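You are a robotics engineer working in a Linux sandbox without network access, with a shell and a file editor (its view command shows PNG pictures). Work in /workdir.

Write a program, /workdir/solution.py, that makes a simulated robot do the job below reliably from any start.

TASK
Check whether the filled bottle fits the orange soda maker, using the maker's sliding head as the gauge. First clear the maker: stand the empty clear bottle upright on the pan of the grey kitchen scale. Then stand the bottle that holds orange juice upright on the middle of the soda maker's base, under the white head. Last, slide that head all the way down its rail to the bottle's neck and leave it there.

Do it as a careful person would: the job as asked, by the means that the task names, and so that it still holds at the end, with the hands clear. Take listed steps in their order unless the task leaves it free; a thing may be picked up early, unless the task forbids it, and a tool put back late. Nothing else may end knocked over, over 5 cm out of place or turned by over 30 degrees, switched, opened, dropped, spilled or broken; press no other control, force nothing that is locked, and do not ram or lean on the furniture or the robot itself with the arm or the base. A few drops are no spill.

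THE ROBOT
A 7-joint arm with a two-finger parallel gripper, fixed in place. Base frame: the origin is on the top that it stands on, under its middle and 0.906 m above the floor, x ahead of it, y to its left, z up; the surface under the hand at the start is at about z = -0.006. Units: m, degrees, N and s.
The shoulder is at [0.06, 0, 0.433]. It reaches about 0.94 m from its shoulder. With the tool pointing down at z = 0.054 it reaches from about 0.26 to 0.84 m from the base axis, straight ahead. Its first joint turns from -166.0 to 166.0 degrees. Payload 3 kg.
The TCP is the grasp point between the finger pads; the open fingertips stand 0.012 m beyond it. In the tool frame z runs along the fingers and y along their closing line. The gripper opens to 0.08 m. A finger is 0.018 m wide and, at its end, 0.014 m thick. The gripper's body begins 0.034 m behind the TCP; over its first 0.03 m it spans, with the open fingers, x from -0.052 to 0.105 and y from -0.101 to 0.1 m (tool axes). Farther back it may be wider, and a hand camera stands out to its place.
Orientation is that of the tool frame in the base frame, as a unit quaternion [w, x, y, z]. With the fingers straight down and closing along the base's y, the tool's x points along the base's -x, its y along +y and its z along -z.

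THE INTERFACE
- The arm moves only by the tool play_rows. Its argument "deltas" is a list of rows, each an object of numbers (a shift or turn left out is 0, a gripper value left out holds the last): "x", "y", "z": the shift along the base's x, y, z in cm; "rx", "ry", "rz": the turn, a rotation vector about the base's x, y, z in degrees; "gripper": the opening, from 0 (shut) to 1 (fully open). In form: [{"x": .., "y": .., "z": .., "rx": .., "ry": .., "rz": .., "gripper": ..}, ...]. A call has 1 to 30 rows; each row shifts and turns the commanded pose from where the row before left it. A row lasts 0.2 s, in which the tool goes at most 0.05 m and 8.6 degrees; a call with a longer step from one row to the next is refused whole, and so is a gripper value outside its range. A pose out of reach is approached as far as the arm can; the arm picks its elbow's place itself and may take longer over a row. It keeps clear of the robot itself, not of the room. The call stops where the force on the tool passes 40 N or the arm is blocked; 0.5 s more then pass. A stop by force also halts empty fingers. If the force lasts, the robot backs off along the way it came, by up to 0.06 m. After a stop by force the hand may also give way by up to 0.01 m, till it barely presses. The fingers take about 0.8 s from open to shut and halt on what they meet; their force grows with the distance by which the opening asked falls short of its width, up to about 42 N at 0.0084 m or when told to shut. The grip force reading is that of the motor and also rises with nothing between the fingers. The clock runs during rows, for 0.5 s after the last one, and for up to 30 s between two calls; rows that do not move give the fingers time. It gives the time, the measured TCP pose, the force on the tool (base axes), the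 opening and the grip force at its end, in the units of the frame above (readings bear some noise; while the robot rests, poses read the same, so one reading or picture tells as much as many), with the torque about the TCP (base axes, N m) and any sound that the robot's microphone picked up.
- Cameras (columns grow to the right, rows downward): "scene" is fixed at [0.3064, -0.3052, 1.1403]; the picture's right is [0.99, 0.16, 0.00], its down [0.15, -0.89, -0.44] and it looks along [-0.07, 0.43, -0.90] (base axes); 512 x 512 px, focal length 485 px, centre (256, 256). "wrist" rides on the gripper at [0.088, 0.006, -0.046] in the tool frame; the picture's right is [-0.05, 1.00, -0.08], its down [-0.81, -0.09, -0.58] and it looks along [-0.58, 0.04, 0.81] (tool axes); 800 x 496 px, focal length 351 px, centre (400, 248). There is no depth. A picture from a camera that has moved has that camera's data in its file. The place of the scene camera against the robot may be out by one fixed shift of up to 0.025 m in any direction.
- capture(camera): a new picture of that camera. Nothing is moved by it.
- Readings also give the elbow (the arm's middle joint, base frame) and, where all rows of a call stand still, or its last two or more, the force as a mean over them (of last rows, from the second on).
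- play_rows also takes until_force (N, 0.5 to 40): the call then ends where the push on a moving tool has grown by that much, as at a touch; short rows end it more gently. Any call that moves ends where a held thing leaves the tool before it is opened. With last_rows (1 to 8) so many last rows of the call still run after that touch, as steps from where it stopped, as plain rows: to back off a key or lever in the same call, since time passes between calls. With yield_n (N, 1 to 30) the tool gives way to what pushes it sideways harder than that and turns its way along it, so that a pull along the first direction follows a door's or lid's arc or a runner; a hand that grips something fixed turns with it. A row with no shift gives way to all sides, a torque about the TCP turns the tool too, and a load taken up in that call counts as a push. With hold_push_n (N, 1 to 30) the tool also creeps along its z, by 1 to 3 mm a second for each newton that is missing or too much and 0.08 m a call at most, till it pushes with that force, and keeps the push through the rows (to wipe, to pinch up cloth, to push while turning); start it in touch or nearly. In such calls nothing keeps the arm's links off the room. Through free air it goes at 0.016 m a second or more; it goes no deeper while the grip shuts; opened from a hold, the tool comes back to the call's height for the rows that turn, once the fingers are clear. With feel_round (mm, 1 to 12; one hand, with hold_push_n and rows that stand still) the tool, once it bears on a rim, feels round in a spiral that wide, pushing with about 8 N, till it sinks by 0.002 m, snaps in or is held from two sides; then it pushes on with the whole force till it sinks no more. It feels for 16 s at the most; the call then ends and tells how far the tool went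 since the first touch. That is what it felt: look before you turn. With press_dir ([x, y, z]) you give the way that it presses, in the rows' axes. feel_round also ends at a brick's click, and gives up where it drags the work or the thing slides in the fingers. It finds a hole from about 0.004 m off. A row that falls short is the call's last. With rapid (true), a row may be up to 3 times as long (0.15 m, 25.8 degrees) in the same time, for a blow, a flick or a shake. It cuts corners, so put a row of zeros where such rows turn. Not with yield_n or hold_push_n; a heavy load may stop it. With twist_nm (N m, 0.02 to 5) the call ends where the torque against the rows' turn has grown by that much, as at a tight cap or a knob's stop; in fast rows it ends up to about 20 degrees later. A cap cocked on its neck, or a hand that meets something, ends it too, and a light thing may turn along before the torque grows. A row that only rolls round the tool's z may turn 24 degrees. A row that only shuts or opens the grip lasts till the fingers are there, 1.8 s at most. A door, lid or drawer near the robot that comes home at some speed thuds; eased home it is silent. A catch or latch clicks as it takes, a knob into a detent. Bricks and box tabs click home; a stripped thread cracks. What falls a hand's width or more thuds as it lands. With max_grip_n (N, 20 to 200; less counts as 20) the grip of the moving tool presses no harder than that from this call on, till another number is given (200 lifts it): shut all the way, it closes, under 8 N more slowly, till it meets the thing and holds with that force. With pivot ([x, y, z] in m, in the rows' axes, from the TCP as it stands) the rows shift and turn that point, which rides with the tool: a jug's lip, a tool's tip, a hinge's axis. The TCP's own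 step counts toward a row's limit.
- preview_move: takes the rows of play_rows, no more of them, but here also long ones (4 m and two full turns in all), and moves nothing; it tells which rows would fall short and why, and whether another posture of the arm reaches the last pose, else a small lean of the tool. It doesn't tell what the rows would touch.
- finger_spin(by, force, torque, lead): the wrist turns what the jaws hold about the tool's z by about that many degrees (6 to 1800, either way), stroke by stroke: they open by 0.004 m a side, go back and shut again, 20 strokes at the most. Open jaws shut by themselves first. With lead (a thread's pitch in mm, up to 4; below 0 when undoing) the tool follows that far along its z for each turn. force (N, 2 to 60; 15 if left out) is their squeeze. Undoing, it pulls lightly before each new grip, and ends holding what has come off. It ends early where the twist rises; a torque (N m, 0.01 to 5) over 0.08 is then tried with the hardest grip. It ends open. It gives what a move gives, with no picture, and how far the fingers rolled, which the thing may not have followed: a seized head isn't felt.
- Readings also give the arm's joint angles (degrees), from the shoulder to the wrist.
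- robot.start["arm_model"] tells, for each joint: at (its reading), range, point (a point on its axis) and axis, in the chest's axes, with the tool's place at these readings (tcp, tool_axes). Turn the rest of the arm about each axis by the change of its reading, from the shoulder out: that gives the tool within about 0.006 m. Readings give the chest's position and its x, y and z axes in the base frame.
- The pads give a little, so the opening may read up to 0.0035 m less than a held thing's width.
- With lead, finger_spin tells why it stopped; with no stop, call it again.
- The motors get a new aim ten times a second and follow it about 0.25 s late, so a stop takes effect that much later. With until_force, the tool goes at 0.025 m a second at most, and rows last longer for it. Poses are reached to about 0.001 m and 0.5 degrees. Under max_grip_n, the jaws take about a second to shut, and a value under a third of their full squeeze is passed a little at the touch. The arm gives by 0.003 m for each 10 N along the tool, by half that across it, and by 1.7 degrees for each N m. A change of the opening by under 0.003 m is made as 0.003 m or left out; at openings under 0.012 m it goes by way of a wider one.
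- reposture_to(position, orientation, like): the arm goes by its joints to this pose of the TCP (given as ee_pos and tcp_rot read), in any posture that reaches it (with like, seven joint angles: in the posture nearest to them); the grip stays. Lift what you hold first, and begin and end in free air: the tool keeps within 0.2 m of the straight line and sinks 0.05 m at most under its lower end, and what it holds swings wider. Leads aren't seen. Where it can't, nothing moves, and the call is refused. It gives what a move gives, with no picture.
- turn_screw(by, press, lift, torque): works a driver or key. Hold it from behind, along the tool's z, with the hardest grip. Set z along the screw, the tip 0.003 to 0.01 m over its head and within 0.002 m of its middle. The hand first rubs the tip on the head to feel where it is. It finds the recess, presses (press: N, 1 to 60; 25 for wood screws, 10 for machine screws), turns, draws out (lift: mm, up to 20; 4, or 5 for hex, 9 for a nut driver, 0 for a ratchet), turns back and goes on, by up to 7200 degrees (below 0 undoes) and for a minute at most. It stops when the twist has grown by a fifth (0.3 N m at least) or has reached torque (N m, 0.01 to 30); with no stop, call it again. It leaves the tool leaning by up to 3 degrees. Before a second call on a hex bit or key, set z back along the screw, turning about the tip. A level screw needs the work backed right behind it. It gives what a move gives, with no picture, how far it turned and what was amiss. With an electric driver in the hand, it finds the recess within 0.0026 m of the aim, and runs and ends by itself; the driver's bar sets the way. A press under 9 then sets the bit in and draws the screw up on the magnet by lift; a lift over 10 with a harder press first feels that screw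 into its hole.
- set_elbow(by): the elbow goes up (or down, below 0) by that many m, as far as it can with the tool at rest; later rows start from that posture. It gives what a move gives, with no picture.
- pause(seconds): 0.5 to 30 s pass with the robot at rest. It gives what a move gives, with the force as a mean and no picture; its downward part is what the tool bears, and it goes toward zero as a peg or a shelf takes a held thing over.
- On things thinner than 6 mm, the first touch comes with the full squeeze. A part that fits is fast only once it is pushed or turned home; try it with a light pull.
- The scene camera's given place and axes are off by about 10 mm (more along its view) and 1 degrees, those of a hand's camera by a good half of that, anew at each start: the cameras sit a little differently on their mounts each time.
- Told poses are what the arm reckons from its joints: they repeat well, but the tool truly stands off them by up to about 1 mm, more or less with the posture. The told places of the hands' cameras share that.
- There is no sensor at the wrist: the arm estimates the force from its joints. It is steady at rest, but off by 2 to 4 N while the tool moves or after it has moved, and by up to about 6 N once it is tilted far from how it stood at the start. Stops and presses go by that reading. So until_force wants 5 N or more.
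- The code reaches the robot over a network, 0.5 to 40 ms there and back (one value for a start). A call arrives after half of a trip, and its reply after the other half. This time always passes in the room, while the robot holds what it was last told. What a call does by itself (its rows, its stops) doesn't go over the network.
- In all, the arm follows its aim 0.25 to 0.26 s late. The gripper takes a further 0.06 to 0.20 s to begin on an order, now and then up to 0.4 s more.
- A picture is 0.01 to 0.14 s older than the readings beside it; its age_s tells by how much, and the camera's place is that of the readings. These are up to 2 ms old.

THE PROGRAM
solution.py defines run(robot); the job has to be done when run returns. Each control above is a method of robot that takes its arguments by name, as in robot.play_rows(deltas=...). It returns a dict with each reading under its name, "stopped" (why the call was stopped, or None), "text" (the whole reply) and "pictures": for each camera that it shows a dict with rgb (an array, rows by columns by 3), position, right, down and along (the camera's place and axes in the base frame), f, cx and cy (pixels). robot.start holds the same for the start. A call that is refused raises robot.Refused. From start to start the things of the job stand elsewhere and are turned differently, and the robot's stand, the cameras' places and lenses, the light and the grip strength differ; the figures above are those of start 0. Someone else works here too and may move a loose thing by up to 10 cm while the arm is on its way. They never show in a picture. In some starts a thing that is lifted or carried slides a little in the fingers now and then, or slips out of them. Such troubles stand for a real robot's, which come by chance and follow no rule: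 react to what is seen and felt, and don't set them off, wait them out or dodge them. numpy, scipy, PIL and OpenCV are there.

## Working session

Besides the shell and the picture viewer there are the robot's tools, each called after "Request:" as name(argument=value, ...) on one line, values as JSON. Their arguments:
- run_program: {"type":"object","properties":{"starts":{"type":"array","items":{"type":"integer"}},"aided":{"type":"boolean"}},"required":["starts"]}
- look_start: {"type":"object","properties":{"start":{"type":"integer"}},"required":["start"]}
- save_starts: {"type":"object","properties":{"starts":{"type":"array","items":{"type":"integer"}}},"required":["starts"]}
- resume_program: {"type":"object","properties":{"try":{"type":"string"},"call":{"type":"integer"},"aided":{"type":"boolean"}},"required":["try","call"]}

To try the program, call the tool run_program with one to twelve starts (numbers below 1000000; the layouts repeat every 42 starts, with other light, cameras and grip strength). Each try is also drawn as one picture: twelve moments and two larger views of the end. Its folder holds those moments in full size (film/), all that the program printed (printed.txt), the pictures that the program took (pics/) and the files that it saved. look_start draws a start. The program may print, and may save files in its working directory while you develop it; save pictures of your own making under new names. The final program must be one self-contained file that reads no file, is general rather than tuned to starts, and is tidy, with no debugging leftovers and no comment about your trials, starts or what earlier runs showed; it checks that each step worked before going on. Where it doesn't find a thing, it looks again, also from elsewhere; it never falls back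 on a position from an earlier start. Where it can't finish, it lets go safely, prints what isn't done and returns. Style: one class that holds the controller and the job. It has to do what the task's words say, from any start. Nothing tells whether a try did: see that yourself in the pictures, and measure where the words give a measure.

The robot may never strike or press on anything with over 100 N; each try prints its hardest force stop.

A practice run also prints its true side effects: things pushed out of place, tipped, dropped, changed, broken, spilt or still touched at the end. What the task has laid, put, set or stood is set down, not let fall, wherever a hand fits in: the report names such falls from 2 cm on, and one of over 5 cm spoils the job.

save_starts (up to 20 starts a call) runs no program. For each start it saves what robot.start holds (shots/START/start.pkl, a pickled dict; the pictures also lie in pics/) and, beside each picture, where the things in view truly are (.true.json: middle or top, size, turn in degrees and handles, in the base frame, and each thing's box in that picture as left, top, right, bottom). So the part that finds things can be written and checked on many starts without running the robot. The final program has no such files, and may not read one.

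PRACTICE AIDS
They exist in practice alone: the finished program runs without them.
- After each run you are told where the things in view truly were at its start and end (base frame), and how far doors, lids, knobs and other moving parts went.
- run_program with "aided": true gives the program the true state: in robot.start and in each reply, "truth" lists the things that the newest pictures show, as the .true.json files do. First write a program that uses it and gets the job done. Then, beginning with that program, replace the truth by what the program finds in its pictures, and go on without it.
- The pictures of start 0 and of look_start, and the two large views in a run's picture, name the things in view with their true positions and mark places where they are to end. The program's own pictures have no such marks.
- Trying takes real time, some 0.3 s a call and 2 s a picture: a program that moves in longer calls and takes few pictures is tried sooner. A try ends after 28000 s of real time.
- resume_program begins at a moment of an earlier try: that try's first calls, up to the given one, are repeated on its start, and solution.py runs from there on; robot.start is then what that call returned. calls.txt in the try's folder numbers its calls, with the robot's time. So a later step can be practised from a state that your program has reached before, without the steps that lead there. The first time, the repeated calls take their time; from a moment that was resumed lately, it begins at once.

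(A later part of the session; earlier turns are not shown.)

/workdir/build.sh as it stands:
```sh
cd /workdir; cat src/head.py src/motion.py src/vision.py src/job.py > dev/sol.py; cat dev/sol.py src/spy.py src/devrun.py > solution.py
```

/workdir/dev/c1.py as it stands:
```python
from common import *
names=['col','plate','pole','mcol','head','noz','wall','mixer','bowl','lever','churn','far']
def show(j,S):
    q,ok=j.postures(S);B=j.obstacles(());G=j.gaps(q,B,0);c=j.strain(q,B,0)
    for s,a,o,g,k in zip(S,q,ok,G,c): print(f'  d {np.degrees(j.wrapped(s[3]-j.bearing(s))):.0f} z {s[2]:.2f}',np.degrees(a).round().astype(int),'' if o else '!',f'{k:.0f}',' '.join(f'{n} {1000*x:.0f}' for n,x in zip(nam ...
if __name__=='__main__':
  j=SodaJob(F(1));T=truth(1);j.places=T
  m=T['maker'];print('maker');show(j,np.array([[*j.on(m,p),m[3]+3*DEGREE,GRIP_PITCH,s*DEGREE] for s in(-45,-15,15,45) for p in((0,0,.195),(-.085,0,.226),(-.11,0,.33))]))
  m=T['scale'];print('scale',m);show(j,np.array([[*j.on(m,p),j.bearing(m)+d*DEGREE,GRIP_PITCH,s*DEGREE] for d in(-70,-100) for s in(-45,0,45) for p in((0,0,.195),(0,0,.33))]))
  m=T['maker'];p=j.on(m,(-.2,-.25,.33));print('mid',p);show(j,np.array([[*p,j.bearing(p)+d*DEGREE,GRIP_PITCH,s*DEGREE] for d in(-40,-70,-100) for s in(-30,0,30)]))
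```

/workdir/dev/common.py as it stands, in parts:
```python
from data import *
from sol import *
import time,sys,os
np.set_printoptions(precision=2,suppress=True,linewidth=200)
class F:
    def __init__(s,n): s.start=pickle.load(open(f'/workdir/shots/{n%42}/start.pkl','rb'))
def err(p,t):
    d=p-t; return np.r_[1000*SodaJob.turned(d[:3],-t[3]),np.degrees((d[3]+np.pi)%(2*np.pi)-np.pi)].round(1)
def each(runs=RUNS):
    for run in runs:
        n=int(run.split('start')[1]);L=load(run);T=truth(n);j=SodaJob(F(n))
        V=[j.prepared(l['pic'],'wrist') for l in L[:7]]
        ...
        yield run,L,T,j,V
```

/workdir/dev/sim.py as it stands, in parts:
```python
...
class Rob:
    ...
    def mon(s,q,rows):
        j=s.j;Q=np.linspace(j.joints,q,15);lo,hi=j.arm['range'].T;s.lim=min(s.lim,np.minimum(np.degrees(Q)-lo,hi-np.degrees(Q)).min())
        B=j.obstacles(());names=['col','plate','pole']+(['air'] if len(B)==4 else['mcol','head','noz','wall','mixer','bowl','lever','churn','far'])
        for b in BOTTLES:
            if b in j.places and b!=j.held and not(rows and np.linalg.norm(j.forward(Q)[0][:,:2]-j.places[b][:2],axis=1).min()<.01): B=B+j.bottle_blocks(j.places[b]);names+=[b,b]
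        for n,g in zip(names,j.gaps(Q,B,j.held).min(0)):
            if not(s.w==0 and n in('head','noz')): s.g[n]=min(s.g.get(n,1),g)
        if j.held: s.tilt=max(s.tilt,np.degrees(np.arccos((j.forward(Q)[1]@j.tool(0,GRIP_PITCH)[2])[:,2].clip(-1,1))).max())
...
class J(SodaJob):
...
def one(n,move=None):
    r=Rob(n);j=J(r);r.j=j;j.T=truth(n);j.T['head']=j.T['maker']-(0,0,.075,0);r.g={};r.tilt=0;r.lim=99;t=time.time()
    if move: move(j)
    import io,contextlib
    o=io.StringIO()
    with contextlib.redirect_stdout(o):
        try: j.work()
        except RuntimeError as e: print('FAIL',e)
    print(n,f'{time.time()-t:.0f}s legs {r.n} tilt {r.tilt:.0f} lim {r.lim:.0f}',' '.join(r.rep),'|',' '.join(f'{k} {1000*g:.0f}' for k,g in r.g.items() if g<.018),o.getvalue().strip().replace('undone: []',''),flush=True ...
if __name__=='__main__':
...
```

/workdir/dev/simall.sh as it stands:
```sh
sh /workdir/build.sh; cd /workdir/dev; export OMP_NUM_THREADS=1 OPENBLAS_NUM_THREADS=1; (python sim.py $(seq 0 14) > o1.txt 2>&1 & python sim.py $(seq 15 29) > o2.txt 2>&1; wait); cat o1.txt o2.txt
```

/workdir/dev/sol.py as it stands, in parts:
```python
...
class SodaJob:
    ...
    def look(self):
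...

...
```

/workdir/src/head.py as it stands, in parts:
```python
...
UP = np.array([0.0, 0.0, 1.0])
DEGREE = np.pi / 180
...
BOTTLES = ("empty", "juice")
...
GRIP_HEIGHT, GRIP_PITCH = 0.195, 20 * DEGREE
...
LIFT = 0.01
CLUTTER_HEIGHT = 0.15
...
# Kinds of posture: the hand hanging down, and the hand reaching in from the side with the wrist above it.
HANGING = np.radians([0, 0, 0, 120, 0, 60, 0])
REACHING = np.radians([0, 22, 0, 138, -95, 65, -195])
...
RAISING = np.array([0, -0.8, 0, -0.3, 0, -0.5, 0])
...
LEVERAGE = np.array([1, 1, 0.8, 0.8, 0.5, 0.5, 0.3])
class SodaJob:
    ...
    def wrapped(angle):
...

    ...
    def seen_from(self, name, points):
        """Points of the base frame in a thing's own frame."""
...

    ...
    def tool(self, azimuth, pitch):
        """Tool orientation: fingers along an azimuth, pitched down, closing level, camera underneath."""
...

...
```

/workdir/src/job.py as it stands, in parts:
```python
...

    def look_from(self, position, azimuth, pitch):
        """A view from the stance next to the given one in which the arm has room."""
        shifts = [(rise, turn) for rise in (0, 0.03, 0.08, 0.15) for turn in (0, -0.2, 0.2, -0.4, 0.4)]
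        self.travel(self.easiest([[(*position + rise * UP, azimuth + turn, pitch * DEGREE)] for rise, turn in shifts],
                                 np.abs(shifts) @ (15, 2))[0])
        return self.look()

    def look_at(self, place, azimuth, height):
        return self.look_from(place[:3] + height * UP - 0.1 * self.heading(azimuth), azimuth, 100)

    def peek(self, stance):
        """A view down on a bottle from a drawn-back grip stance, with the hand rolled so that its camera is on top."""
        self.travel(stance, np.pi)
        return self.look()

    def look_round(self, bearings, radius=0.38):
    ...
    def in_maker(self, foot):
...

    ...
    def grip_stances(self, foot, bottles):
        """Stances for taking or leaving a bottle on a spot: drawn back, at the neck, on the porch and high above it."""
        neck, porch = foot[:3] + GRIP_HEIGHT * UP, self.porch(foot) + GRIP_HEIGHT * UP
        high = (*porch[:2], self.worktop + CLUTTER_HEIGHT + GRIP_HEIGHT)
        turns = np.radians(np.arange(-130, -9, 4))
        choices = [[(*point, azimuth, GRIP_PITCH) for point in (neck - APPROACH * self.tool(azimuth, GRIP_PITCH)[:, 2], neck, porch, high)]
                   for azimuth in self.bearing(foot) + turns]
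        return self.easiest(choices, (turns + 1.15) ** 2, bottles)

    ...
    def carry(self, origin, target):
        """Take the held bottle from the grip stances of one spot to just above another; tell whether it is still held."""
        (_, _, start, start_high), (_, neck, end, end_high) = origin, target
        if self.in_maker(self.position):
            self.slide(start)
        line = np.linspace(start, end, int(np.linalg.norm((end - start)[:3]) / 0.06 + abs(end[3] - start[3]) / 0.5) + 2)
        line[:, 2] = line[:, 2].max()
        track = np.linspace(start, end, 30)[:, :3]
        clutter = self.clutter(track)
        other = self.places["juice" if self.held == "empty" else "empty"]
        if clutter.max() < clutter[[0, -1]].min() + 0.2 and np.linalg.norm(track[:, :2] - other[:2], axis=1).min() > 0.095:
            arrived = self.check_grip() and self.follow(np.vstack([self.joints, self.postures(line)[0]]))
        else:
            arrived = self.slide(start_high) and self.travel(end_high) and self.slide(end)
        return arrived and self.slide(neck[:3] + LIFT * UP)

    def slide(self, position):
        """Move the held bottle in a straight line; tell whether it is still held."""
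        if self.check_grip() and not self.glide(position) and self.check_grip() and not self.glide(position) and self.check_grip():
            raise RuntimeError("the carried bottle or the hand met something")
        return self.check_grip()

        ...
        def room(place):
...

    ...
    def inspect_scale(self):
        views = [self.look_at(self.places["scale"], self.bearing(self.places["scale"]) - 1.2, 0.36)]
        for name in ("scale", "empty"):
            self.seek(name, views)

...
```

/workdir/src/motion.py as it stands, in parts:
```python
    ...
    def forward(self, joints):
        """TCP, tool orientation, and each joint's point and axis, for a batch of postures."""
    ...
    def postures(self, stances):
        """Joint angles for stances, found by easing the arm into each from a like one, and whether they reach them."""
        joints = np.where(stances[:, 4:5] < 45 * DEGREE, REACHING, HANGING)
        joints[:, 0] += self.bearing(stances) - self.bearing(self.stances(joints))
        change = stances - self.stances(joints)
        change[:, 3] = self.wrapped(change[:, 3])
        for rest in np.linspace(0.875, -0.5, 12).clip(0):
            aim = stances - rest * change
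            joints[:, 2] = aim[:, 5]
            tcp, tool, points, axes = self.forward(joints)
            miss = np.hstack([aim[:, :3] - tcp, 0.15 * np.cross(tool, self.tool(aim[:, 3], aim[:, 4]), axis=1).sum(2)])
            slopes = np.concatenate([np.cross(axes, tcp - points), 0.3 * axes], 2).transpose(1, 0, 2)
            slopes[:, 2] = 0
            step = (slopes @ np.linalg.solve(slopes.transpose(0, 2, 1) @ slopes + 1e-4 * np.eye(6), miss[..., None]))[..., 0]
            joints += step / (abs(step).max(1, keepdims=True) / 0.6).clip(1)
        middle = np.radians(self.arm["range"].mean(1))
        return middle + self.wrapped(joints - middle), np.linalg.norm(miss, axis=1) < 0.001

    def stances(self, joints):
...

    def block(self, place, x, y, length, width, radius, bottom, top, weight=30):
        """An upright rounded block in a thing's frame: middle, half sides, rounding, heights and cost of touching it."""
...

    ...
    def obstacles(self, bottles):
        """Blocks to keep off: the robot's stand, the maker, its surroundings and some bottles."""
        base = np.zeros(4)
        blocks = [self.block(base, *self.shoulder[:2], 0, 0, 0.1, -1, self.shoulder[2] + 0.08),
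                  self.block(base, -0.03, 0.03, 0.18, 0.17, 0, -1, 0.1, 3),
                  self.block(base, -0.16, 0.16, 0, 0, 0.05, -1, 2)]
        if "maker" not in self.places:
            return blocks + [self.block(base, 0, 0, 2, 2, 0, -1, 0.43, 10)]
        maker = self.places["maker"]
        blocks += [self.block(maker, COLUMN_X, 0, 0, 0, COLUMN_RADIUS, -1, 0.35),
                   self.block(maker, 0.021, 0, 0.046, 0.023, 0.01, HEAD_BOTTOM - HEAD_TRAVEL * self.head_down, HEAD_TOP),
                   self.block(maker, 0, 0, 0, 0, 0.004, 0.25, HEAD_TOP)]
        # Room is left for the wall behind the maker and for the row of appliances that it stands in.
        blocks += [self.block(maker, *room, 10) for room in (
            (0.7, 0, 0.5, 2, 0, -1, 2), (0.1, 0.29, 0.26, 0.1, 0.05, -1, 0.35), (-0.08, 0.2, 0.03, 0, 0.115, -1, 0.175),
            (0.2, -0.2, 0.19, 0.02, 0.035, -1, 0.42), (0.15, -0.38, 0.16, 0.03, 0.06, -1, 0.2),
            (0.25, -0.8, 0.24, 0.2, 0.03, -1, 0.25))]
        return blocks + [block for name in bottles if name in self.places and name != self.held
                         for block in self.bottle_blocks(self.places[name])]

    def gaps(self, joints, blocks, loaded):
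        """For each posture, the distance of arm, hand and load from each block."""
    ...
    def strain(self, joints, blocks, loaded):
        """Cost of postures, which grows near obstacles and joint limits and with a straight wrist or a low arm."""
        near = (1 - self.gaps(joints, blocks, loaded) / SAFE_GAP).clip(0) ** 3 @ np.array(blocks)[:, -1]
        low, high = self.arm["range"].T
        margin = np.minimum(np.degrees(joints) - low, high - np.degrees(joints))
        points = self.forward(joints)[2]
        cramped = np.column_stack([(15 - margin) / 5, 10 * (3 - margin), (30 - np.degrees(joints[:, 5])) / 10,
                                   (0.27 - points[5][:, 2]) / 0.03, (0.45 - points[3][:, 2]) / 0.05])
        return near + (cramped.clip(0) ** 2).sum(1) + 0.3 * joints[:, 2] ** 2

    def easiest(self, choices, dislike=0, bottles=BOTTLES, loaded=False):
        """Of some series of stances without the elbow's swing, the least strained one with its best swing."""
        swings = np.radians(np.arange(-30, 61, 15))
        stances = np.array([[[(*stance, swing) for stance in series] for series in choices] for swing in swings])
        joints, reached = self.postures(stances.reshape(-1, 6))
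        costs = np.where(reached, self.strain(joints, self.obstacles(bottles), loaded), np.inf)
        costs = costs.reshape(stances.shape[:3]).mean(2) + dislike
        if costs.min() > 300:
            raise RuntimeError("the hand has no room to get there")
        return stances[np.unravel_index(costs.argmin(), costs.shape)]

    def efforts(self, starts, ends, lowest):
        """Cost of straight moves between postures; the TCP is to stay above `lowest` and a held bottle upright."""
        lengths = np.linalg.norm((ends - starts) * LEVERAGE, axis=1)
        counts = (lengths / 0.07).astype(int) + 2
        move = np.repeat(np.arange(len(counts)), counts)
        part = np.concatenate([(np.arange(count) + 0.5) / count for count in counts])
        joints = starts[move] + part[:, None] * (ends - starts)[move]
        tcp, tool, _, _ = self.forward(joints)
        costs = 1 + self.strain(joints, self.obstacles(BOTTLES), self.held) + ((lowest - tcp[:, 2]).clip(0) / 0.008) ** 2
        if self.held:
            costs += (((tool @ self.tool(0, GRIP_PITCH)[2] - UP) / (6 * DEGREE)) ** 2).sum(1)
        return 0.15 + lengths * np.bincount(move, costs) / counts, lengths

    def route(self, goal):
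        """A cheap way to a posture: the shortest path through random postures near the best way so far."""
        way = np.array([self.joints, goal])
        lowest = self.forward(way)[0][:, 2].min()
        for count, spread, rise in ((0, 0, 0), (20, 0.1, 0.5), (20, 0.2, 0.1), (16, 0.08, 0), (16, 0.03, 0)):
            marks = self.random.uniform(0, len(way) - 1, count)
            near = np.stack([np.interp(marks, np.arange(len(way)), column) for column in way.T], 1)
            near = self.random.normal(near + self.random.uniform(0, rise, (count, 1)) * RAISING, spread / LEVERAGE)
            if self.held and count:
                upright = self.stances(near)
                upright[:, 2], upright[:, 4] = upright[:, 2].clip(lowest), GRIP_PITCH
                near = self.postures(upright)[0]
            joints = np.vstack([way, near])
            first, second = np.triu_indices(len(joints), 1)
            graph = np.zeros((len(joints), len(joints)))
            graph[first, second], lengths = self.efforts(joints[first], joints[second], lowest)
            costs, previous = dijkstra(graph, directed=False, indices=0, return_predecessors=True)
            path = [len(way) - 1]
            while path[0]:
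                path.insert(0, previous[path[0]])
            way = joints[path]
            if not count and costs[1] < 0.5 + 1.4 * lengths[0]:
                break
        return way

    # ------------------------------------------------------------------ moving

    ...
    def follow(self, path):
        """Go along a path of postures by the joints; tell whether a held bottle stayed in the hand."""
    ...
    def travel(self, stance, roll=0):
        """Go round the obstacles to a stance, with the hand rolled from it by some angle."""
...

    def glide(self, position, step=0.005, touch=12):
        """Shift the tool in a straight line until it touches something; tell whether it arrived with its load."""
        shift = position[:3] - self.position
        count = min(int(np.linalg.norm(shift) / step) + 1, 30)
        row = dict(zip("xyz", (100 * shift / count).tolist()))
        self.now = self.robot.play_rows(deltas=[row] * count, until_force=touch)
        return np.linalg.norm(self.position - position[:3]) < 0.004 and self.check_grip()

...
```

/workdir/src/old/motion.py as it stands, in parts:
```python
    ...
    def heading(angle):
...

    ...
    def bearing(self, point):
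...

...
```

```bash
cd /workdir && python - <<'E'
import re
def sub(f,a,b):
    s=open(f).read();assert s.count(a)==1,(f,a,s.count(a));open(f,'w').write(s.replace(a,b))
sub('src/head.py','HANGING = np.radians([0, 0, 0, 120, 0, 60, 0])','HANGING = np.radians([0, 0, 0, 120, 0, 60, -45])')
sub('src/motion.py','''        joints = np.where(stances[:, 4:5] < 45 * DEGREE, REACHING, HANGING)
        joints[:, 0] +=''','''        kinds = np.where(stances[:, 4:5] < 45 * DEGREE, REACHING, HANGING)
        joints = kinds.copy()
        joints[:, 0] +=''')
sub('src/motion.py','''        middle = np.radians(self.arm["range"].mean(1))
        return middle + self.wrapped(joints - middle), np.linalg.norm(miss, axis=1) < 0.001
''','''        return kinds + self.wrapped(joints - kinds), np.linalg.norm(miss, axis=1) < 0.001

    def within_limits(self, joints):
        return joints.clip(*np.radians(self.arm["range"] + (2, -2)).T)
''')
sub('src/motion.py','''            (0.2, -0.2, 0.19, 0.02, 0.035, -1, 0.42), (0.15, -0.38, 0.16, 0.03, 0.06, -1, 0.2),
            (0.25, -0.8, 0.24, 0.2, 0.03, -1, 0.25))]
''','''            (0.2, -0.2, 0.19, 0.02, 0.035, -1, 0.42))]
        if "scale" in self.places:
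            blocks.append(self.block(np.r_[self.places["scale"][:3], maker[3]], 0.46, -0.1, 0.2, 0.32, 0.05, -1, 0.19, 10))
''')
sub('src/motion.py','swings = np.radians(np.arange(-30, 61, 15))','swings = np.radians(np.arange(-75, 61, 15))')
sub('src/motion.py','/ (6 * DEGREE)','/ (10 * DEGREE)')
sub('src/motion.py','joints = np.vstack([way, near])','joints = np.vstack([way, self.within_limits(near)])')
sub('src/motion.py','way = np.array([self.joints, goal])','way = np.array([self.joints, self.within_limits(goal)])')
sub('src/motion.py','10 * (3 - margin)','10 * (2 - margin)')
sub('src/motion.py','''    def glide(self''','''    def sweep(self, start, end):
        """Go by the joints through the stances between two; tell whether a held bottle stayed in the hand."""
        count = int(np.linalg.norm((end - start) / (0.06, 0.06, 0.06, 0.4, 0.4, 0.4))) + 2
        return self.follow(np.vstack([self.joints, self.within_limits(self.postures(np.linspace(start, end, count))[0])]))

    def glide(self''')
sub('src/job.py','''at the neck, on the porch and high above it."""
        neck, porch = foot[:3] + GRIP_HEIGHT * UP, self.porch(foot) + GRIP_HEIGHT * UP
        high = (*porch[:2], self.worktop + CLUTTER_HEIGHT + GRIP_HEIGHT)
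''','''at the neck and on the porch."""
        neck, porch = foot[:3] + GRIP_HEIGHT * UP, self.porch(foot) + GRIP_HEIGHT * UP
''')
sub('src/job.py','neck, porch, high)]','neck, porch)]')
sub('src/job.py','np.arange(-130, -9, 4)','np.arange(-142, -9, 4)')
s=open('src/job.py').read()
a=s.index('        (_, _, start, start_high)');b=s.index('    def slide(')
s=s[:a]+'''        start, end = origin[2].copy(), target[2].copy()
        if self.in_maker(self.position) and not self.slide(start):
            return False
        track = np.linspace(start, end, 30)[:, :3]
        clutter = self.clutter(track)
        other = self.places["juice" if self.held == "empty" else "empty"]
        if clutter.max() < clutter[[0, -1]].min() + 0.2 and np.linalg.norm(track[:, :2] - other[:2], axis=1).min() > 0.095:
            start[2] = end[2] = max(start[2], end[2])
            arrived = self.sweep(start, end)
        else:
            start[2] = end[2] = self.worktop + CLUTTER_HEIGHT + GRIP_HEIGHT
            arrived = self.sweep(origin[2], start) and self.travel(end) and self.sweep(end, target[2])
        return arrived and self.slide(target[1, :3] + LIFT * UP)

'''+s[b:]
open('src/job.py','w').write(s)
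sub('dev/sim.py',"'churn','far'])","'far'][:len(B)-3])")
sub('dev/c1.py',"'churn','far']","'far']")
E
time sh dev/simall.sh
```

```text
0 1s legs 49 tilt 9 lim 2 11/-45/2 9/0/0 -10/0/0 11/-45/2 -131/0/0 -10/0/0 11/-45/2 | head 9 bowl 16 lever 14 FAIL there is no free way for the arm
1 1s legs 53 tilt 39 lim 2 11/-45/2 -125/15/0 -24/0/0 11/-45/2 | head 8 wall -4 mixer 1 bowl -7 lever -11 
2 1s legs 34 tilt 15 lim 2 10/-15/2 -141/0/0 -27/0/0 10/-15/2 | head 5 lever 7 FAIL there is no free way for the arm
3 1s legs 31 tilt 9 lim 2 9/-30/2 -137/0/0 -37/0/0 9/-30/2 | head 9 lever -6 far 14 FAIL there is no free way for the arm
4 1s legs 44 tilt 12 lim 2 6/-30/2 2/0/0 -26/0/0 6/-30/2 -139/0/0 -26/0/0 6/-30/2 | head 10 bowl 18 lever -2 FAIL there is no free way for the arm
5 1s legs 49 tilt 17 lim 2 15/-45/2 -107/15/0 -21/0/0 15/-45/2 | head 8 bowl 17 lever 2 juice 8 
6 1s legs 62 tilt 10 lim 2 5/-30/2 -19/0/0 -25/0/0 5/-30/2 -134/0/0 -25/0/0 5/-30/2 | pole 15 head 10 bowl 15 lever -6 far 17 juice 10 
7 1s legs 53 tilt 53 lim 2 9/-45/2 -109/0/0 -26/0/0 9/-45/2 | head 7 wall 10 mixer 11 bowl -3 lever -21 
8 1s legs 48 tilt 13 lim 2 -1/0/2 -114/0/0 -47/0/0 -1/0/2 | pole 14 head 10 bowl 17 lever -20 juice 16 
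9 1s legs 53 tilt 14 lim 2 9/-45/2 -120/0/0 -17/0/0 9/-45/2 | head 10 bowl 14 lever -6 
10 1s legs 44 tilt 15 lim 2 6/-30/2 14/0/0 -25/0/0 6/-30/2 -122/0/0 -25/0/0 6/-30/2 | head 10 bowl 18 lever 15 FAIL there is no free way for the arm
11 1s legs 57 tilt 23 lim 2 18/-45/3 12/-15/0 9/-15/0 18/-45/3 -90/0/0 9/-15/0 18/-45/3 | head 7 lever 2 
12 1s legs 63 tilt 15 lim 2 -1/-15/2 1/-15/1 -42/0/0 -1/-15/2 -135/0/0 -42/0/0 -1/-15/2 | pole 13 head 10 bowl 16 lever 7 far -15 
13 1s legs 50 tilt 43 lim 2 6/-15/2 -101/0/0 -42/0/0 6/-15/2 | mcol 9 head 3 wall -5 mixer -4 bowl -1 lever -15 
14 1s legs 46 tilt 16 lim 2 11/-45/2 20/0/0 -15/0/0 11/-45/2 -137/0/0 -15/0/0 11/-45/2 | col 17 head 9 bowl -15 lever 4 FAIL there is no free way for the arm
15 1s legs 50 tilt 39 lim 2 3/-15/2 -138/15/0 -38/0/0 3/-15/2 | head 10 mixer -2 bowl -4 lever -13 
16 1s legs 59 tilt 7 lim 2 2/-15/2 -21/0/0 -38/0/0 2/-15/2 -120/0/0 -38/0/0 2/-15/2 | head 10 bowl 17 lever 9 
17 2s legs 61 tilt 9 lim 2 1/0/2 -37/0/0 -43/0/0 1/0/2 -128/0/0 -43/0/0 1/0/2 | head 10 bowl 14 lever 3 far -3 juice 7 
18 1s legs 53 tilt 15 lim 2 11/-30/2 -121/15/0 -28/0/0 11/-30/2 | head 9 lever 2 
19 1s legs 64 tilt 15 lim 2 12/-30/2 6/0/0 -13/0/0 12/-30/2 -118/0/0 -13/0/0 12/-30/2 | head 9 bowl 17 lever 4 
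20 1s legs 59 tilt 24 lim 2 26/-45/3 24/-15/0 14/0/0 26/-45/3 -101/0/0 14/0/0 26/-45/3 | head 5 lever -2 
21 1s legs 48 tilt 13 lim 2 14/-30/2 -106/0/0 -1/-15/0 14/-30/2 | head 9 lever 6 
22 2s legs 61 tilt 14 lim 2 4/-15/2 -22/0/0 -36/0/0 4/-15/2 -125/30/0 -36/0/0 4/-15/2 | head 10 bowl 13 lever 10 
23 2s legs 61 tilt 21 lim 2 2/-15/2 0/-15/1 -40/0/0 2/-15/2 -128/0/0 -40/0/0 2/-15/2 | pole 18 head 10 bowl 17 
24 1s legs 63 tilt 11 lim 2 6/-15/2 8/0/0 -27/0/0 6/-15/2 -130/0/0 -27/0/0 6/-15/2 | col 18 pole 17 head 10 bowl 16 lever -11 
25 1s legs 33 tilt 34 lim 2 6/-15/2 -146/0/0 -24/0/0 6/-15/2 | head 10 wall -7 bowl 16 lever -23 FAIL there is no free way for the arm
26 1s legs 60 tilt 11 lim 2 4/-15/2 13/0/0 -36/0/0 4/-15/2 -124/0/0 -36/0/0 4/-15/2 | col 11 head 10 bowl 13 lever -1 far 9 juice 16 
27 1s legs 48 tilt 17 lim 2 1/-15/2 -124/0/0 -35/0/0 1/-15/2 | head 10 bowl 17 
28 1s legs 41 tilt 15 lim 2 4/-30/2 -4/0/0 -28/0/0 4/-30/2 -138/0/0 -28/0/0 4/-30/2 | head 6 bowl 16 lever 17 FAIL there is no free way for the arm
29 1s legs 46 tilt 12 lim 2 6/-15/2 32/-30/3 -29/0/0 6/-15/2 -121/0/0 -29/0/0 6/-15/2 | head 10 bowl -3 lever 11 FAIL there is no free way for the arm
real	0m21.411s
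user	0m36.794s
sys	0m3.544s
```

```bash
cd /workdir/dev && python - <<'E'
s=open('sim.py').read()
s=s.replace('''        for n,g in zip(names,j.gaps(Q,B,j.held).min(0)):
''','''        if os.environ.get('V'):
            f=sys._getframe(2);c=[]
            while f.f_code.co_name!='work': c.append(f.f_code.co_name[:6]);f=f.f_back
            G=j.gaps(Q,B,j.held).min(0);st=j.stances(q[None])[0];tl=np.degrees(np.arccos((j.forward(Q)[1]@j.tool(0,GRIP_PITCH)[2])[:,2].clip(-1,1))).max()*bool(j.held)
            if (G.min()<.005 and s.w>0) or tl>18 or os.environ['V']=='2': print('   ','/'.join(c[::-1]),j.seen_from('maker',st) if 'maker' in j.places else '',np.degrees(q).round().astype(int),f'tilt {tl:.0f}',' '.join(f'{n} {1000*g:.0f}' for n,g in zip(names,G) if g<.015))
        for n,g in zip(names,j.gaps(Q,B,j.held).min(0)):
''')
s=s.replace("except RuntimeError as e: print('FAIL',e)","except RuntimeError as e:\n            import traceback;print('FAIL',e,'/'.join(f.name for f in traceback.extract_tb(e.__traceback__)[2:]))")
open('sim.py','w').write(s)
E
V=1 python sim.py 0 1 2 3 7 8 12 14 25 29
```

```text
0 2s legs 49 tilt 9 lim 2 11/-45/2 9/0/0 -10/0/0 11/-45/2 -131/0/0 -10/0/0 11/-45/2 | head 9 bowl 16 lever 14 FAIL there is no free way for the arm load_maker/transfer/pick/look_at/look_from/travel/follow
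1 1s legs 53 tilt 39 lim 2 11/-45/2 -125/15/0 -24/0/0 11/-45/2 | head 8 wall -4 mixer 1 bowl -7 lever -11 clear_/transf/carry/travel/follow [-0.12  0.01  0.36] [  90    1  -24  140  -83   69 -207] tilt 15 bowl -7
    clear_/transf/carry/travel/follow [-0.04 -0.01  0.58] [  77   -8  -16  120  -73   85 -207] tilt 39 head 8 mixer 1 bowl -7
    clear_/transf/carry/travel/follow [ 0.06 -0.21  0.64] [  44   -2   -5  103  -61  115 -207] tilt 39 wall -3
    clear_/transf/carry/travel/follow [ 0.01 -0.48  0.49] [  12   -6   -6  126  -47  114 -207] tilt 37 wall -4 lever -11

2 1s legs 34 tilt 15 lim 2 10/-15/2 -141/0/0 -27/0/0 10/-15/2 | head 5 lever 7 FAIL there is no free way for the arm load_maker/transfer/pick/look_at/look_from/travel/follow
3 1s legs 31 tilt 9 lim 2 9/-30/2 -137/0/0 -37/0/0 9/-30/2 | head 9 lever -6 far 14 clear_/transf/carry/travel/follow [-0.14 -0.36  0.38] [  50  -23   -6  160  -55   96 -207] tilt 8 lever -6
FAIL there is no free way for the arm load_maker/transfer/pick/look_at/look_from/travel/follow
7 1s legs 53 tilt 53 lim 2 9/-45/2 -109/0/0 -26/0/0 9/-45/2 | head 7 wall 10 mixer 11 bowl -3 lever -21 clear_/transf/carry/travel/follow [-0.07 -0.    0.51] [  83   -8  -21  129  -78   77 -207] tilt 32 head 7 mixer 11 bowl -3
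    clear_/transf/carry/travel/follow [-0.   -0.09  0.7 ] [  63  -16   -8  112  -73   86 -207] tilt 53 mixer 12
    clear_/transf/carry/travel/follow [ 0.04 -0.34  0.56] [  47  -13  -17  125  -64  105 -207] tilt 53 wall 10 lever -21
    clear_/transf/carry/travel/follow [-0.05 -0.5   0.43] [  19  -10  -11  139  -50  105 -207] tilt 30 

8 1s legs 48 tilt 13 lim 2 -1/0/2 -114/0/0 -47/0/0 -1/0/2 | pole 14 head 10 bowl 17 lever -20 juice 16 clear_/transf/carry/travel/follow [-0.3  -0.35  0.33] [  60  -14  -16  160  -30  101 -194] tilt 13 lever -20

12 2s legs 63 tilt 15 lim 2 -1/-15/2 1/-15/1 -42/0/0 -1/-15/2 -135/0/0 -42/0/0 -1/-15/2 | pole 13 head 10 bowl 16 lever 7 far -15 clear_/transf/carry/travel/follow [-0.31 -0.32  0.33] [  33  -16   -5  159  -27  103 -196] tilt 15 head 15 lever 7 far -15

14 2s legs 46 tilt 16 lim 2 11/-45/2 20/0/0 -15/0/0 11/-45/2 -137/0/0 -15/0/0 11/-45/2 | col 17 head 9 bowl -15 lever 4 clear_/transf/carry/travel/follow [-0.14  0.02  0.36] [ 120   -5  -40  145  -94   65 -207] tilt 14 bowl -15
    clear_/transf/carry/travel/follow [-0.19 -0.16  0.45] [  99  -10  -16  135  -41  115 -207] tilt 16 bowl -15
    clear_/transf/carry/travel/follow [-0.2  -0.57  0.34] [  21  -20  -22  161  -43  103 -200] tilt 0 lever 4
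FAIL there is no free way for the arm load_maker/transfer/pick/look_at/look_from/travel/follow
25 1s legs 33 tilt 34 lim 2 6/-15/2 -146/0/0 -24/0/0 6/-15/2 | head 10 wall -7 bowl 16 lever -23 clear_/transf/carry/travel/follow [ 0.06 -0.18  0.63] [  67    0  -12  103  -60  115 -207] tilt 34 head 13 wall -7 lever -23
    clear_/transf/carry/travel/follow [ 0.01 -0.44  0.55] [  16   -4    5  117  -47  121 -207] tilt 34 wall -7 lever -14
    clear_/transf/carry/travel/follow [-0.16 -0.55  0.33] [  -3   -4    0  149  -42   95 -203] tilt 18 wall 2
FAIL there is no free way for the arm load_maker/transfer/pick/look_at/look_from/travel/follow
29 1s legs 46 tilt 12 lim 2 6/-15/2 32/-30/3 -29/0/0 6/-15/2 -121/0/0 -29/0/0 6/-15/2 | head 10 bowl -3 lever 11 clear_/transf/pick/glide [-0.14  0.05  0.19] [ 103   22  -30  147 -151   52 -177] tilt 0 bowl -3
    clear_/transf/carry/sweep/follow [-0.14  0.05  0.19] [ 103   22  -30  147 -151   52 -177] tilt 0 bowl -2
    clear_/transf/carry/sweep/follow [-0.15  0.01  0.19] [  98   19  -24  150 -136   56 -183] tilt 0 bowl -2
FAIL there is no free way for the arm load_maker/transfer/pick/look_at/look_from/travel/follow
```

```bash
cd /workdir/dev && cat > c3.py <<'E'
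from sim import *
import sim
old=J.follow
def follow(s,path):
    try: return old(s,path)
    except RuntimeError:
        B=s.obstacles(BOTTLES)
        for q in path: print(np.degrees(q).round(),s.seen_from('maker',s.forward(q[None])[0][0]),(1000*s.gaps(q[None],B,s.held)[0]).round().astype(int),s.strain(q[None],B,s.held))
        print((1000*s.gaps(np.concatenate(np.linspace(path[:-1], path[1:], 25, axis=1)),B,s.held).min(0)).round().astype(int), s.efforts(path[:-1],path[1:],0))
        raise
J.follow=follow
for n in(0,2,29): one(n)
E
python c3.py
```

```text
0 2s legs 49 tilt 9 lim 2 11/-45/2 9/0/0 -10/0/0 11/-45/2 -131/0/0 -10/0/0 11/-45/2 | head 9 bowl 16 lever 14 [-72. -69.  30. 160.  36.  93.  52.] [-0.13 -0.49  0.44] [ 42 357  76 438 413 443 228 403 496 190 277 292 243 417 387] [0.1]
[-65. -54.  34. 157.   4.  65.   5.] [-0.09 -0.59  0.45] [ 68 384  48 446 428 456 204 474 571 210 253 275 225 454 423] [0.11]
[-24. -37.  32. 156.  14.  50.  11.] [ 0.   -0.35  0.39] [ 72 369   0 237 235 261 154 385 415  -3 203 313 284 314 275] [41.46]
[-14. -37.  28. 153.   8.  49.  28.] [ 0.01 -0.3   0.43] [ 87 397   5 214 219 241 159 354 407   1 243 365 337 319 273] [28.23]
[ 16. -49.   6. 151.  27.  69.  74.] [-0.11 -0.2   0.51] [114 429  77 270 244 266 222 348 425 106 383 461 428 361 308] [0.]
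[ 31. -42.  30. 162.  33.  64.  54.] [-0.28 -0.13  0.35] [ 58 261  77 318 217 249 381 197 266 186 403 418 403 225 179] [0.52]
[ 42 261 -10 214 184 215 154 197 266  -7 201 275 225 225 179] (array([ 0.74, 26.55,  8.84,  5.94,  0.66]), array([0.54, 0.78, 0.23, 0.72, 0.47]))
FAIL there is no free way for the arm load_maker/transfer/pick/look_at/look_from/travel/follow/follow
2 1s legs 34 tilt 15 lim 2 10/-15/2 -141/0/0 -27/0/0 10/-15/2 | head 5 lever 7 [-84. -72.  30. 160.  36.  96.  51.] [-0.19 -0.5   0.44] [ 36 356 130 451 366 395 301 310 420 221 268 292 243 425 389] [0.12]
[-70. -59.  30. 157.  64. 117.   4.] [-0.11 -0.33  0.47] [ 69 372  63 355 335 364 228 402 504 115 267 323 280 344 304] [0.08]
[-74. -55.  28. 167.  66. 139.  -4.] [-0.17 -0.3   0.48] [ 21 331  76 377 337 368 286 410 475 147 276 300 260 333 291] [4.38]
[  5. -34.  32. 161.  59.  57.   2.] [-0.14 -0.1   0.34] [ 56 274  32 200 104 139 245 191 234  52 218 382 370 178 122] [0.25]
[ 22. -35.  30. 162.  32.  56.  55.] [-0.21 -0.1   0.32] [ 54 244  62 220 119 150 313 155 205 124 295 406 395 196 152] [0.5]
[ 21 244 -22 196 104 139 218 155 205  34 198 287 243 178 122] (array([ 0.71,  0.61, 77.76,  0.8 ]), array([0.52, 0.26, 1.6 , 0.48]))
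FAIL there is no free way for the arm load_maker/transfer/pick/look_at/look_from/travel/follow/follow
29 1s legs 46 tilt 12 lim 2 6/-15/2 32/-30/3 -29/0/0 6/-15/2 -121/0/0 -29/0/0 6/-15/2 | head 10 bowl -3 lever 11 [-71. -77.  45. 162.  50.  98.  40.] [-0.23 -0.44  0.39] [ 29 320  96 434 375 411 332 290 394 200 230 244 197 354 316] [0.72]
[-64. -53.  48. 160.  80.  98.  33.] [-0.12 -0.35  0.39] [ 44 339  61 366 331 365 240 403 464 122 203 267 225 284 250] [0.26]
[-31. -43.  42. 162.  74.  87.  10.] [-0.15 -0.21  0.36] [ 47 290 -27 253 184 220 261 325 342  44 197 274 246 208 161] [164.98]
[  9. -34.  35. 164.  58.  63.   1.] [-0.23 -0.12  0.31] [ 43 215  32 261 160 195 315 199 231 118 217 301 285 154 108] [1.31]
[ 11. -38.  37. 158.  56.  60.   7.] [-0.2  -0.08  0.36] [ 61 278  26 254 159 191 322 172 241 123 249 369 351 201 147] [0.61]
[ 30. -33.  30. 161.  31.  56.  51.] [-0.25 -0.09  0.32] [ 56 240  77 260 157 187 358 151 209 171 286 374 360 196 152] [0.23]
[ 29 215 -28 237 150 185 237 151 209  39 196 240 195 154 108] (array([ 0.88, 33.2 , 64.19,  0.36,  0.7 ]), array([0.52, 0.64, 0.77, 0.13, 0.48]))
FAIL there is no free way for the arm load_maker/transfer/pick/look_at/look_from/travel/follow/follow
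```

```bash
cd /workdir && cat > dev/ed.py <<'E'
def sub(f,a,b):
    f='/workdir/'+f;s=open(f).read();assert s.count(a)==1,(f,a,s.count(a));open(f,'w').write(s.replace(a,b))
def between(f,a,b,new):
    f='/workdir/'+f;s=open(f).read();i=s.index(a);k=s.index(b,i) if b else len(s);open(f,'w').write(s[:i]+new+s[k:])
E
cd dev && python - <<'E'
from ed import *
between('src/motion.py','    def route(','    # ------------------------------------------------------------------ moving','''    def scattered(self, way, spread, rise):
        """Random postures round a way, and above it; with a bottle in the hand, such as keep it upright."""
        marks = self.random.uniform(0, len(way) - 1, 300)
        near = np.stack([np.interp(marks, np.arange(len(way)), column) for column in way.T], 1)
        rises = self.random.uniform(0, rise, (len(marks), 1))
        if self.held:
            stances = self.random.normal(self.stances(near) + rises * (0, 0, 0.3, 0, 0, 0), spread * np.array([0.4, 0.4, 0.2, 2, 0, 2]))
            stances[:, 4] = GRIP_PITCH
            near = self.postures(stances)[0]
        else:
            near = self.random.normal(near + rises * RAISING, spread / LEVERAGE)
        near = self.within_limits(near)[np.argsort(marks)].reshape(30, -1, 7)
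        return near[np.arange(30), self.burden(near.reshape(-1, 7), 0).reshape(30, -1).argmin(1)]

    def route(self, goal):
        """A cheap way to a posture: the shortest path through random postures near the best way so far."""
        way = np.array([self.joints, self.within_limits(goal)])
        lowest = self.forward(way)[0][:, 2].min()
        for spread, rise in ((0, 0), (0.15, 0.5), (0.25, 0.2), (0.12, 0), (0.06, 0), (0.03, 0)):
            joints = np.vstack([way, self.scattered(way, spread, rise)]) if spread else way
            first, second = np.triu_indices(len(joints), 1)
            graph = np.zeros((len(joints), len(joints)))
            graph[first, second], lengths = self.efforts(joints[first], joints[second], lowest)
            costs, previous = dijkstra(graph, directed=False, indices=0, return_predecessors=True)
            path = [len(way) - 1]
            while path[0]:
                path.insert(0, previous[path[0]])
            way = joints[path]
            if costs[path[-1]] < 0.5 + 1.4 * lengths[path[-1] - 1]:
                break
        return way

''')
between('src/motion.py','    def efforts(','    def scattered(','''    def burden(self, joints, lowest):
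        """Cost of passing through postures; the TCP is to stay above `lowest` and a held bottle upright."""
        tcp, tool, _, _ = self.forward(joints)
        costs = 1 + self.strain(joints, self.obstacles(BOTTLES), self.held) + ((lowest - tcp[:, 2]).clip(0) / 0.008) ** 2
        if self.held:
            costs += (((tool @ self.tool(0, GRIP_PITCH)[2] - UP) / (7 * DEGREE)) ** 2).sum(1)
        return costs

    def efforts(self, starts, ends, lowest):
        """Costs and lengths of straight moves between postures."""
        lengths = np.linalg.norm((ends - starts) * LEVERAGE, axis=1)
        counts = (lengths / 0.06).astype(int) + 2
        move = np.repeat(np.arange(len(counts)), counts)
        part = np.concatenate([(np.arange(count) + 0.5) / count for count in counts])
        costs = self.burden(starts[move] + part[:, None] * (ends - starts)[move], lowest)
        return 0.15 + lengths * np.bincount(move, costs) / counts, lengths

''')
sub('src/motion.py','''        cramped = np.column_stack([(15 - margin) / 5, 10 * (2 - margin), (30 - np.degrees(joints[:, 5])) / 10,
                                   (0.27''','''        cramped = np.column_stack([(15 - margin) / 8, 10 * (2 - margin), (30 - np.degrees(joints[:, 5])) / 10,
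                                   (-30 - np.degrees(joints[:, 1])) / 10, (0.27''')
sub('src/motion.py','with a straight wrist or a low arm','with a straight wrist or an arm that is low or leans back')
between('src/job.py','    def look_from(','    def peek(','''    def look_from(self, position, azimuth, pitch):
        """A view from the stance next to the given one in which the arm has room."""
        shifts = [(rise, turn) for rise in (0, 0.03, 0.08, 0.15) for turn in (0, -0.2, 0.2, -0.4, 0.4)]
        self.travel(self.easiest([[(*position + rise * UP, azimuth + turn, pitch * DEGREE)] for rise, turn in shifts],
                                 np.abs(shifts) @ (15, 2))[0])
        return self.look()

    def look_at(self, place, azimuth, height):
        """A view down on a place, along the given azimuth or the next one at which the arm has room."""
        shifts = [(rise, turn) for rise in (0, 0.03, 0.08, 0.15) for turn in np.arange(-3, 3, 0.3)]
        self.travel(self.easiest([[(*place[:3] + (height + rise) * UP - 0.1 * self.heading(azimuth + turn), azimuth + turn, 100 * DEGREE)]
                                  for rise, turn in shifts], np.abs(shifts) @ (15, 1))[0])
        return self.look()

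''')
sub('src/job.py','self.bearing(self.places["scale"]) - 1.2, 0.36','self.bearing(self.places["scale"]) + 2, 0.36')
E
time sh simall.sh
```

```text
0 2s legs 64 tilt 10 lim 2 11/-30/2 5/0/0 -10/0/0 11/-30/2 -131/0/0 -10/0/0 11/-30/2 | head 9 bowl 15 lever 2 
1 2s legs 51 tilt 10 lim 2 11/-30/2 -125/15/0 -20/0/0 11/-30/2 | head 9 bowl 14 lever 2 
2 2s legs 51 tilt 9 lim 2 6/-15/2 -141/0/0 -27/0/0 6/-15/2 | head 10 bowl 16 lever 6 
3 2s legs 50 tilt 10 lim 2 5/-30/2 -137/0/0 -33/0/0 5/-30/2 | head 10 bowl 14 lever 7 far 14 
4 2s legs 56 tilt 11 lim 2 6/-15/2 2/0/0 -26/0/0 6/-15/2 -139/0/0 -26/0/0 6/-15/2 | head 10 bowl 17 lever 4 juice 18 
5 2s legs 49 tilt 11 lim 2 15/-45/2 -107/0/0 -21/0/0 15/-45/2 | head 8 bowl 17 lever 2 
6 2s legs 59 tilt 9 lim 2 5/-15/2 -19/0/0 -25/0/0 5/-15/2 -134/0/0 -25/0/0 5/-15/2 | head 10 bowl 15 lever 7 far 17 
7 2s legs 51 tilt 10 lim 2 9/-30/2 -109/0/0 -30/0/0 9/-30/2 | head 9 bowl 15 lever 3 
8 2s legs 52 tilt 15 lim 2 -1/0/2 -114/0/0 -47/0/0 -1/0/2 | pole 14 head 10 bowl 17 lever 5 juice 17 
9 2s legs 51 tilt 12 lim 2 9/-30/2 -120/0/0 -21/0/0 9/-30/2 | head 10 bowl 14 lever 4 
10 2s legs 61 tilt 9 lim 2 2/-30/2 14/0/0 -27/0/0 2/-30/2 -122/0/0 -27/0/0 2/-30/2 | head 10 bowl 17 lever 15 
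11 2s legs 59 tilt 13 lim 2 22/-30/3 12/-15/0 5/-15/0 22/-30/3 -90/0/0 5/-15/0 22/-30/3 | head 6 lever 2 
12 2s legs 61 tilt 9 lim 2 -1/-15/2 1/0/1 -42/0/0 -1/-15/2 -131/0/0 -42/0/0 -1/-15/2 | head 10 bowl 16 
13 2s legs 52 tilt 8 lim 2 2/-15/2 -101/0/0 -38/0/0 2/-15/2 | head 10 bowl 15 lever 10 
14 2s legs 62 tilt 15 lim 2 11/-30/2 16/0/0 -15/0/0 11/-30/2 -137/0/0 -15/0/0 11/-30/2 | head 9 bowl 14 lever 2 
15 1s legs 49 tilt 7 lim 2 3/-15/2 -114/0/0 -38/0/0 3/-15/2 | col 17 head 10 bowl 9 lever 14 
16 2s legs 55 tilt 8 lim 2 2/0/2 -25/0/0 -38/0/0 2/0/2 -120/0/0 -38/0/0 2/0/2 | head 10 bowl 17 lever 14 
17 2s legs 55 tilt 10 lim 2 1/0/2 -37/0/0 -43/0/0 1/0/2 -124/0/0 -43/0/0 1/0/2 | head 10 bowl 17 lever 13 
18 2s legs 52 tilt 12 lim 2 11/-15/2 -121/15/0 -28/0/0 11/-15/2 | head 9 lever 2 
19 2s legs 61 tilt 15 lim 2 12/-30/2 2/0/0 -13/0/0 12/-30/2 -114/0/0 -13/0/0 12/-30/2 | head 9 bowl 17 lever 4 
20 3s legs 62 tilt 15 lim 2 22/-45/3 20/-15/0 13/0/0 22/-45/3 -97/0/0 13/0/0 22/-45/3 | head 6 bowl 10 lever -6 juice 16 
21 2s legs 48 tilt 10 lim 2 14/-30/2 -102/0/0 -5/-15/0 14/-30/2 | head 9 lever 6 
22 2s legs 59 tilt 10 lim 2 0/-15/2 -26/0/0 -34/0/0 0/-15/2 -105/0/0 -34/0/0 0/-15/2 | head 10 bowl 17 lever 12 
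23 2s legs 58 tilt 10 lim 2 2/0/2 0/0/1 -40/0/0 2/0/2 -124/0/0 -40/0/0 2/0/2 | head 10 bowl 17 lever 14 
24 2s legs 60 tilt 9 lim 2 6/-15/2 8/0/0 -27/0/0 6/-15/2 -130/0/0 -27/0/0 6/-15/2 | head 10 bowl 16 lever 10 
25 2s legs 50 tilt 8 lim 2 6/-15/2 -146/0/0 -24/0/0 6/-15/2 | head 10 bowl 16 lever -32 
26 2s legs 58 tilt 9 lim 2 0/-15/2 13/0/0 -34/0/0 0/-15/2 -124/0/0 -34/0/0 0/-15/2 | head 10 bowl 17 lever 13 
27 2s legs 48 tilt 8 lim 2 1/-15/2 -124/0/0 -39/0/0 1/-15/2 | head 10 bowl 17 
28 2s legs 57 tilt 11 lim 2 4/-15/2 -8/0/0 -28/0/0 4/-15/2 -134/0/0 -28/0/0 4/-15/2 | head 10 bowl 13 lever 12 far 17 
29 2s legs 60 tilt 10 lim 2 2/-15/2 36/-45/3 -30/0/0 2/-15/2 -121/0/0 -30/0/0 2/-15/2 | head 10 bowl -3 lever 15 
real	0m28.896s
user	0m52.064s
sys	0m4.347s
```

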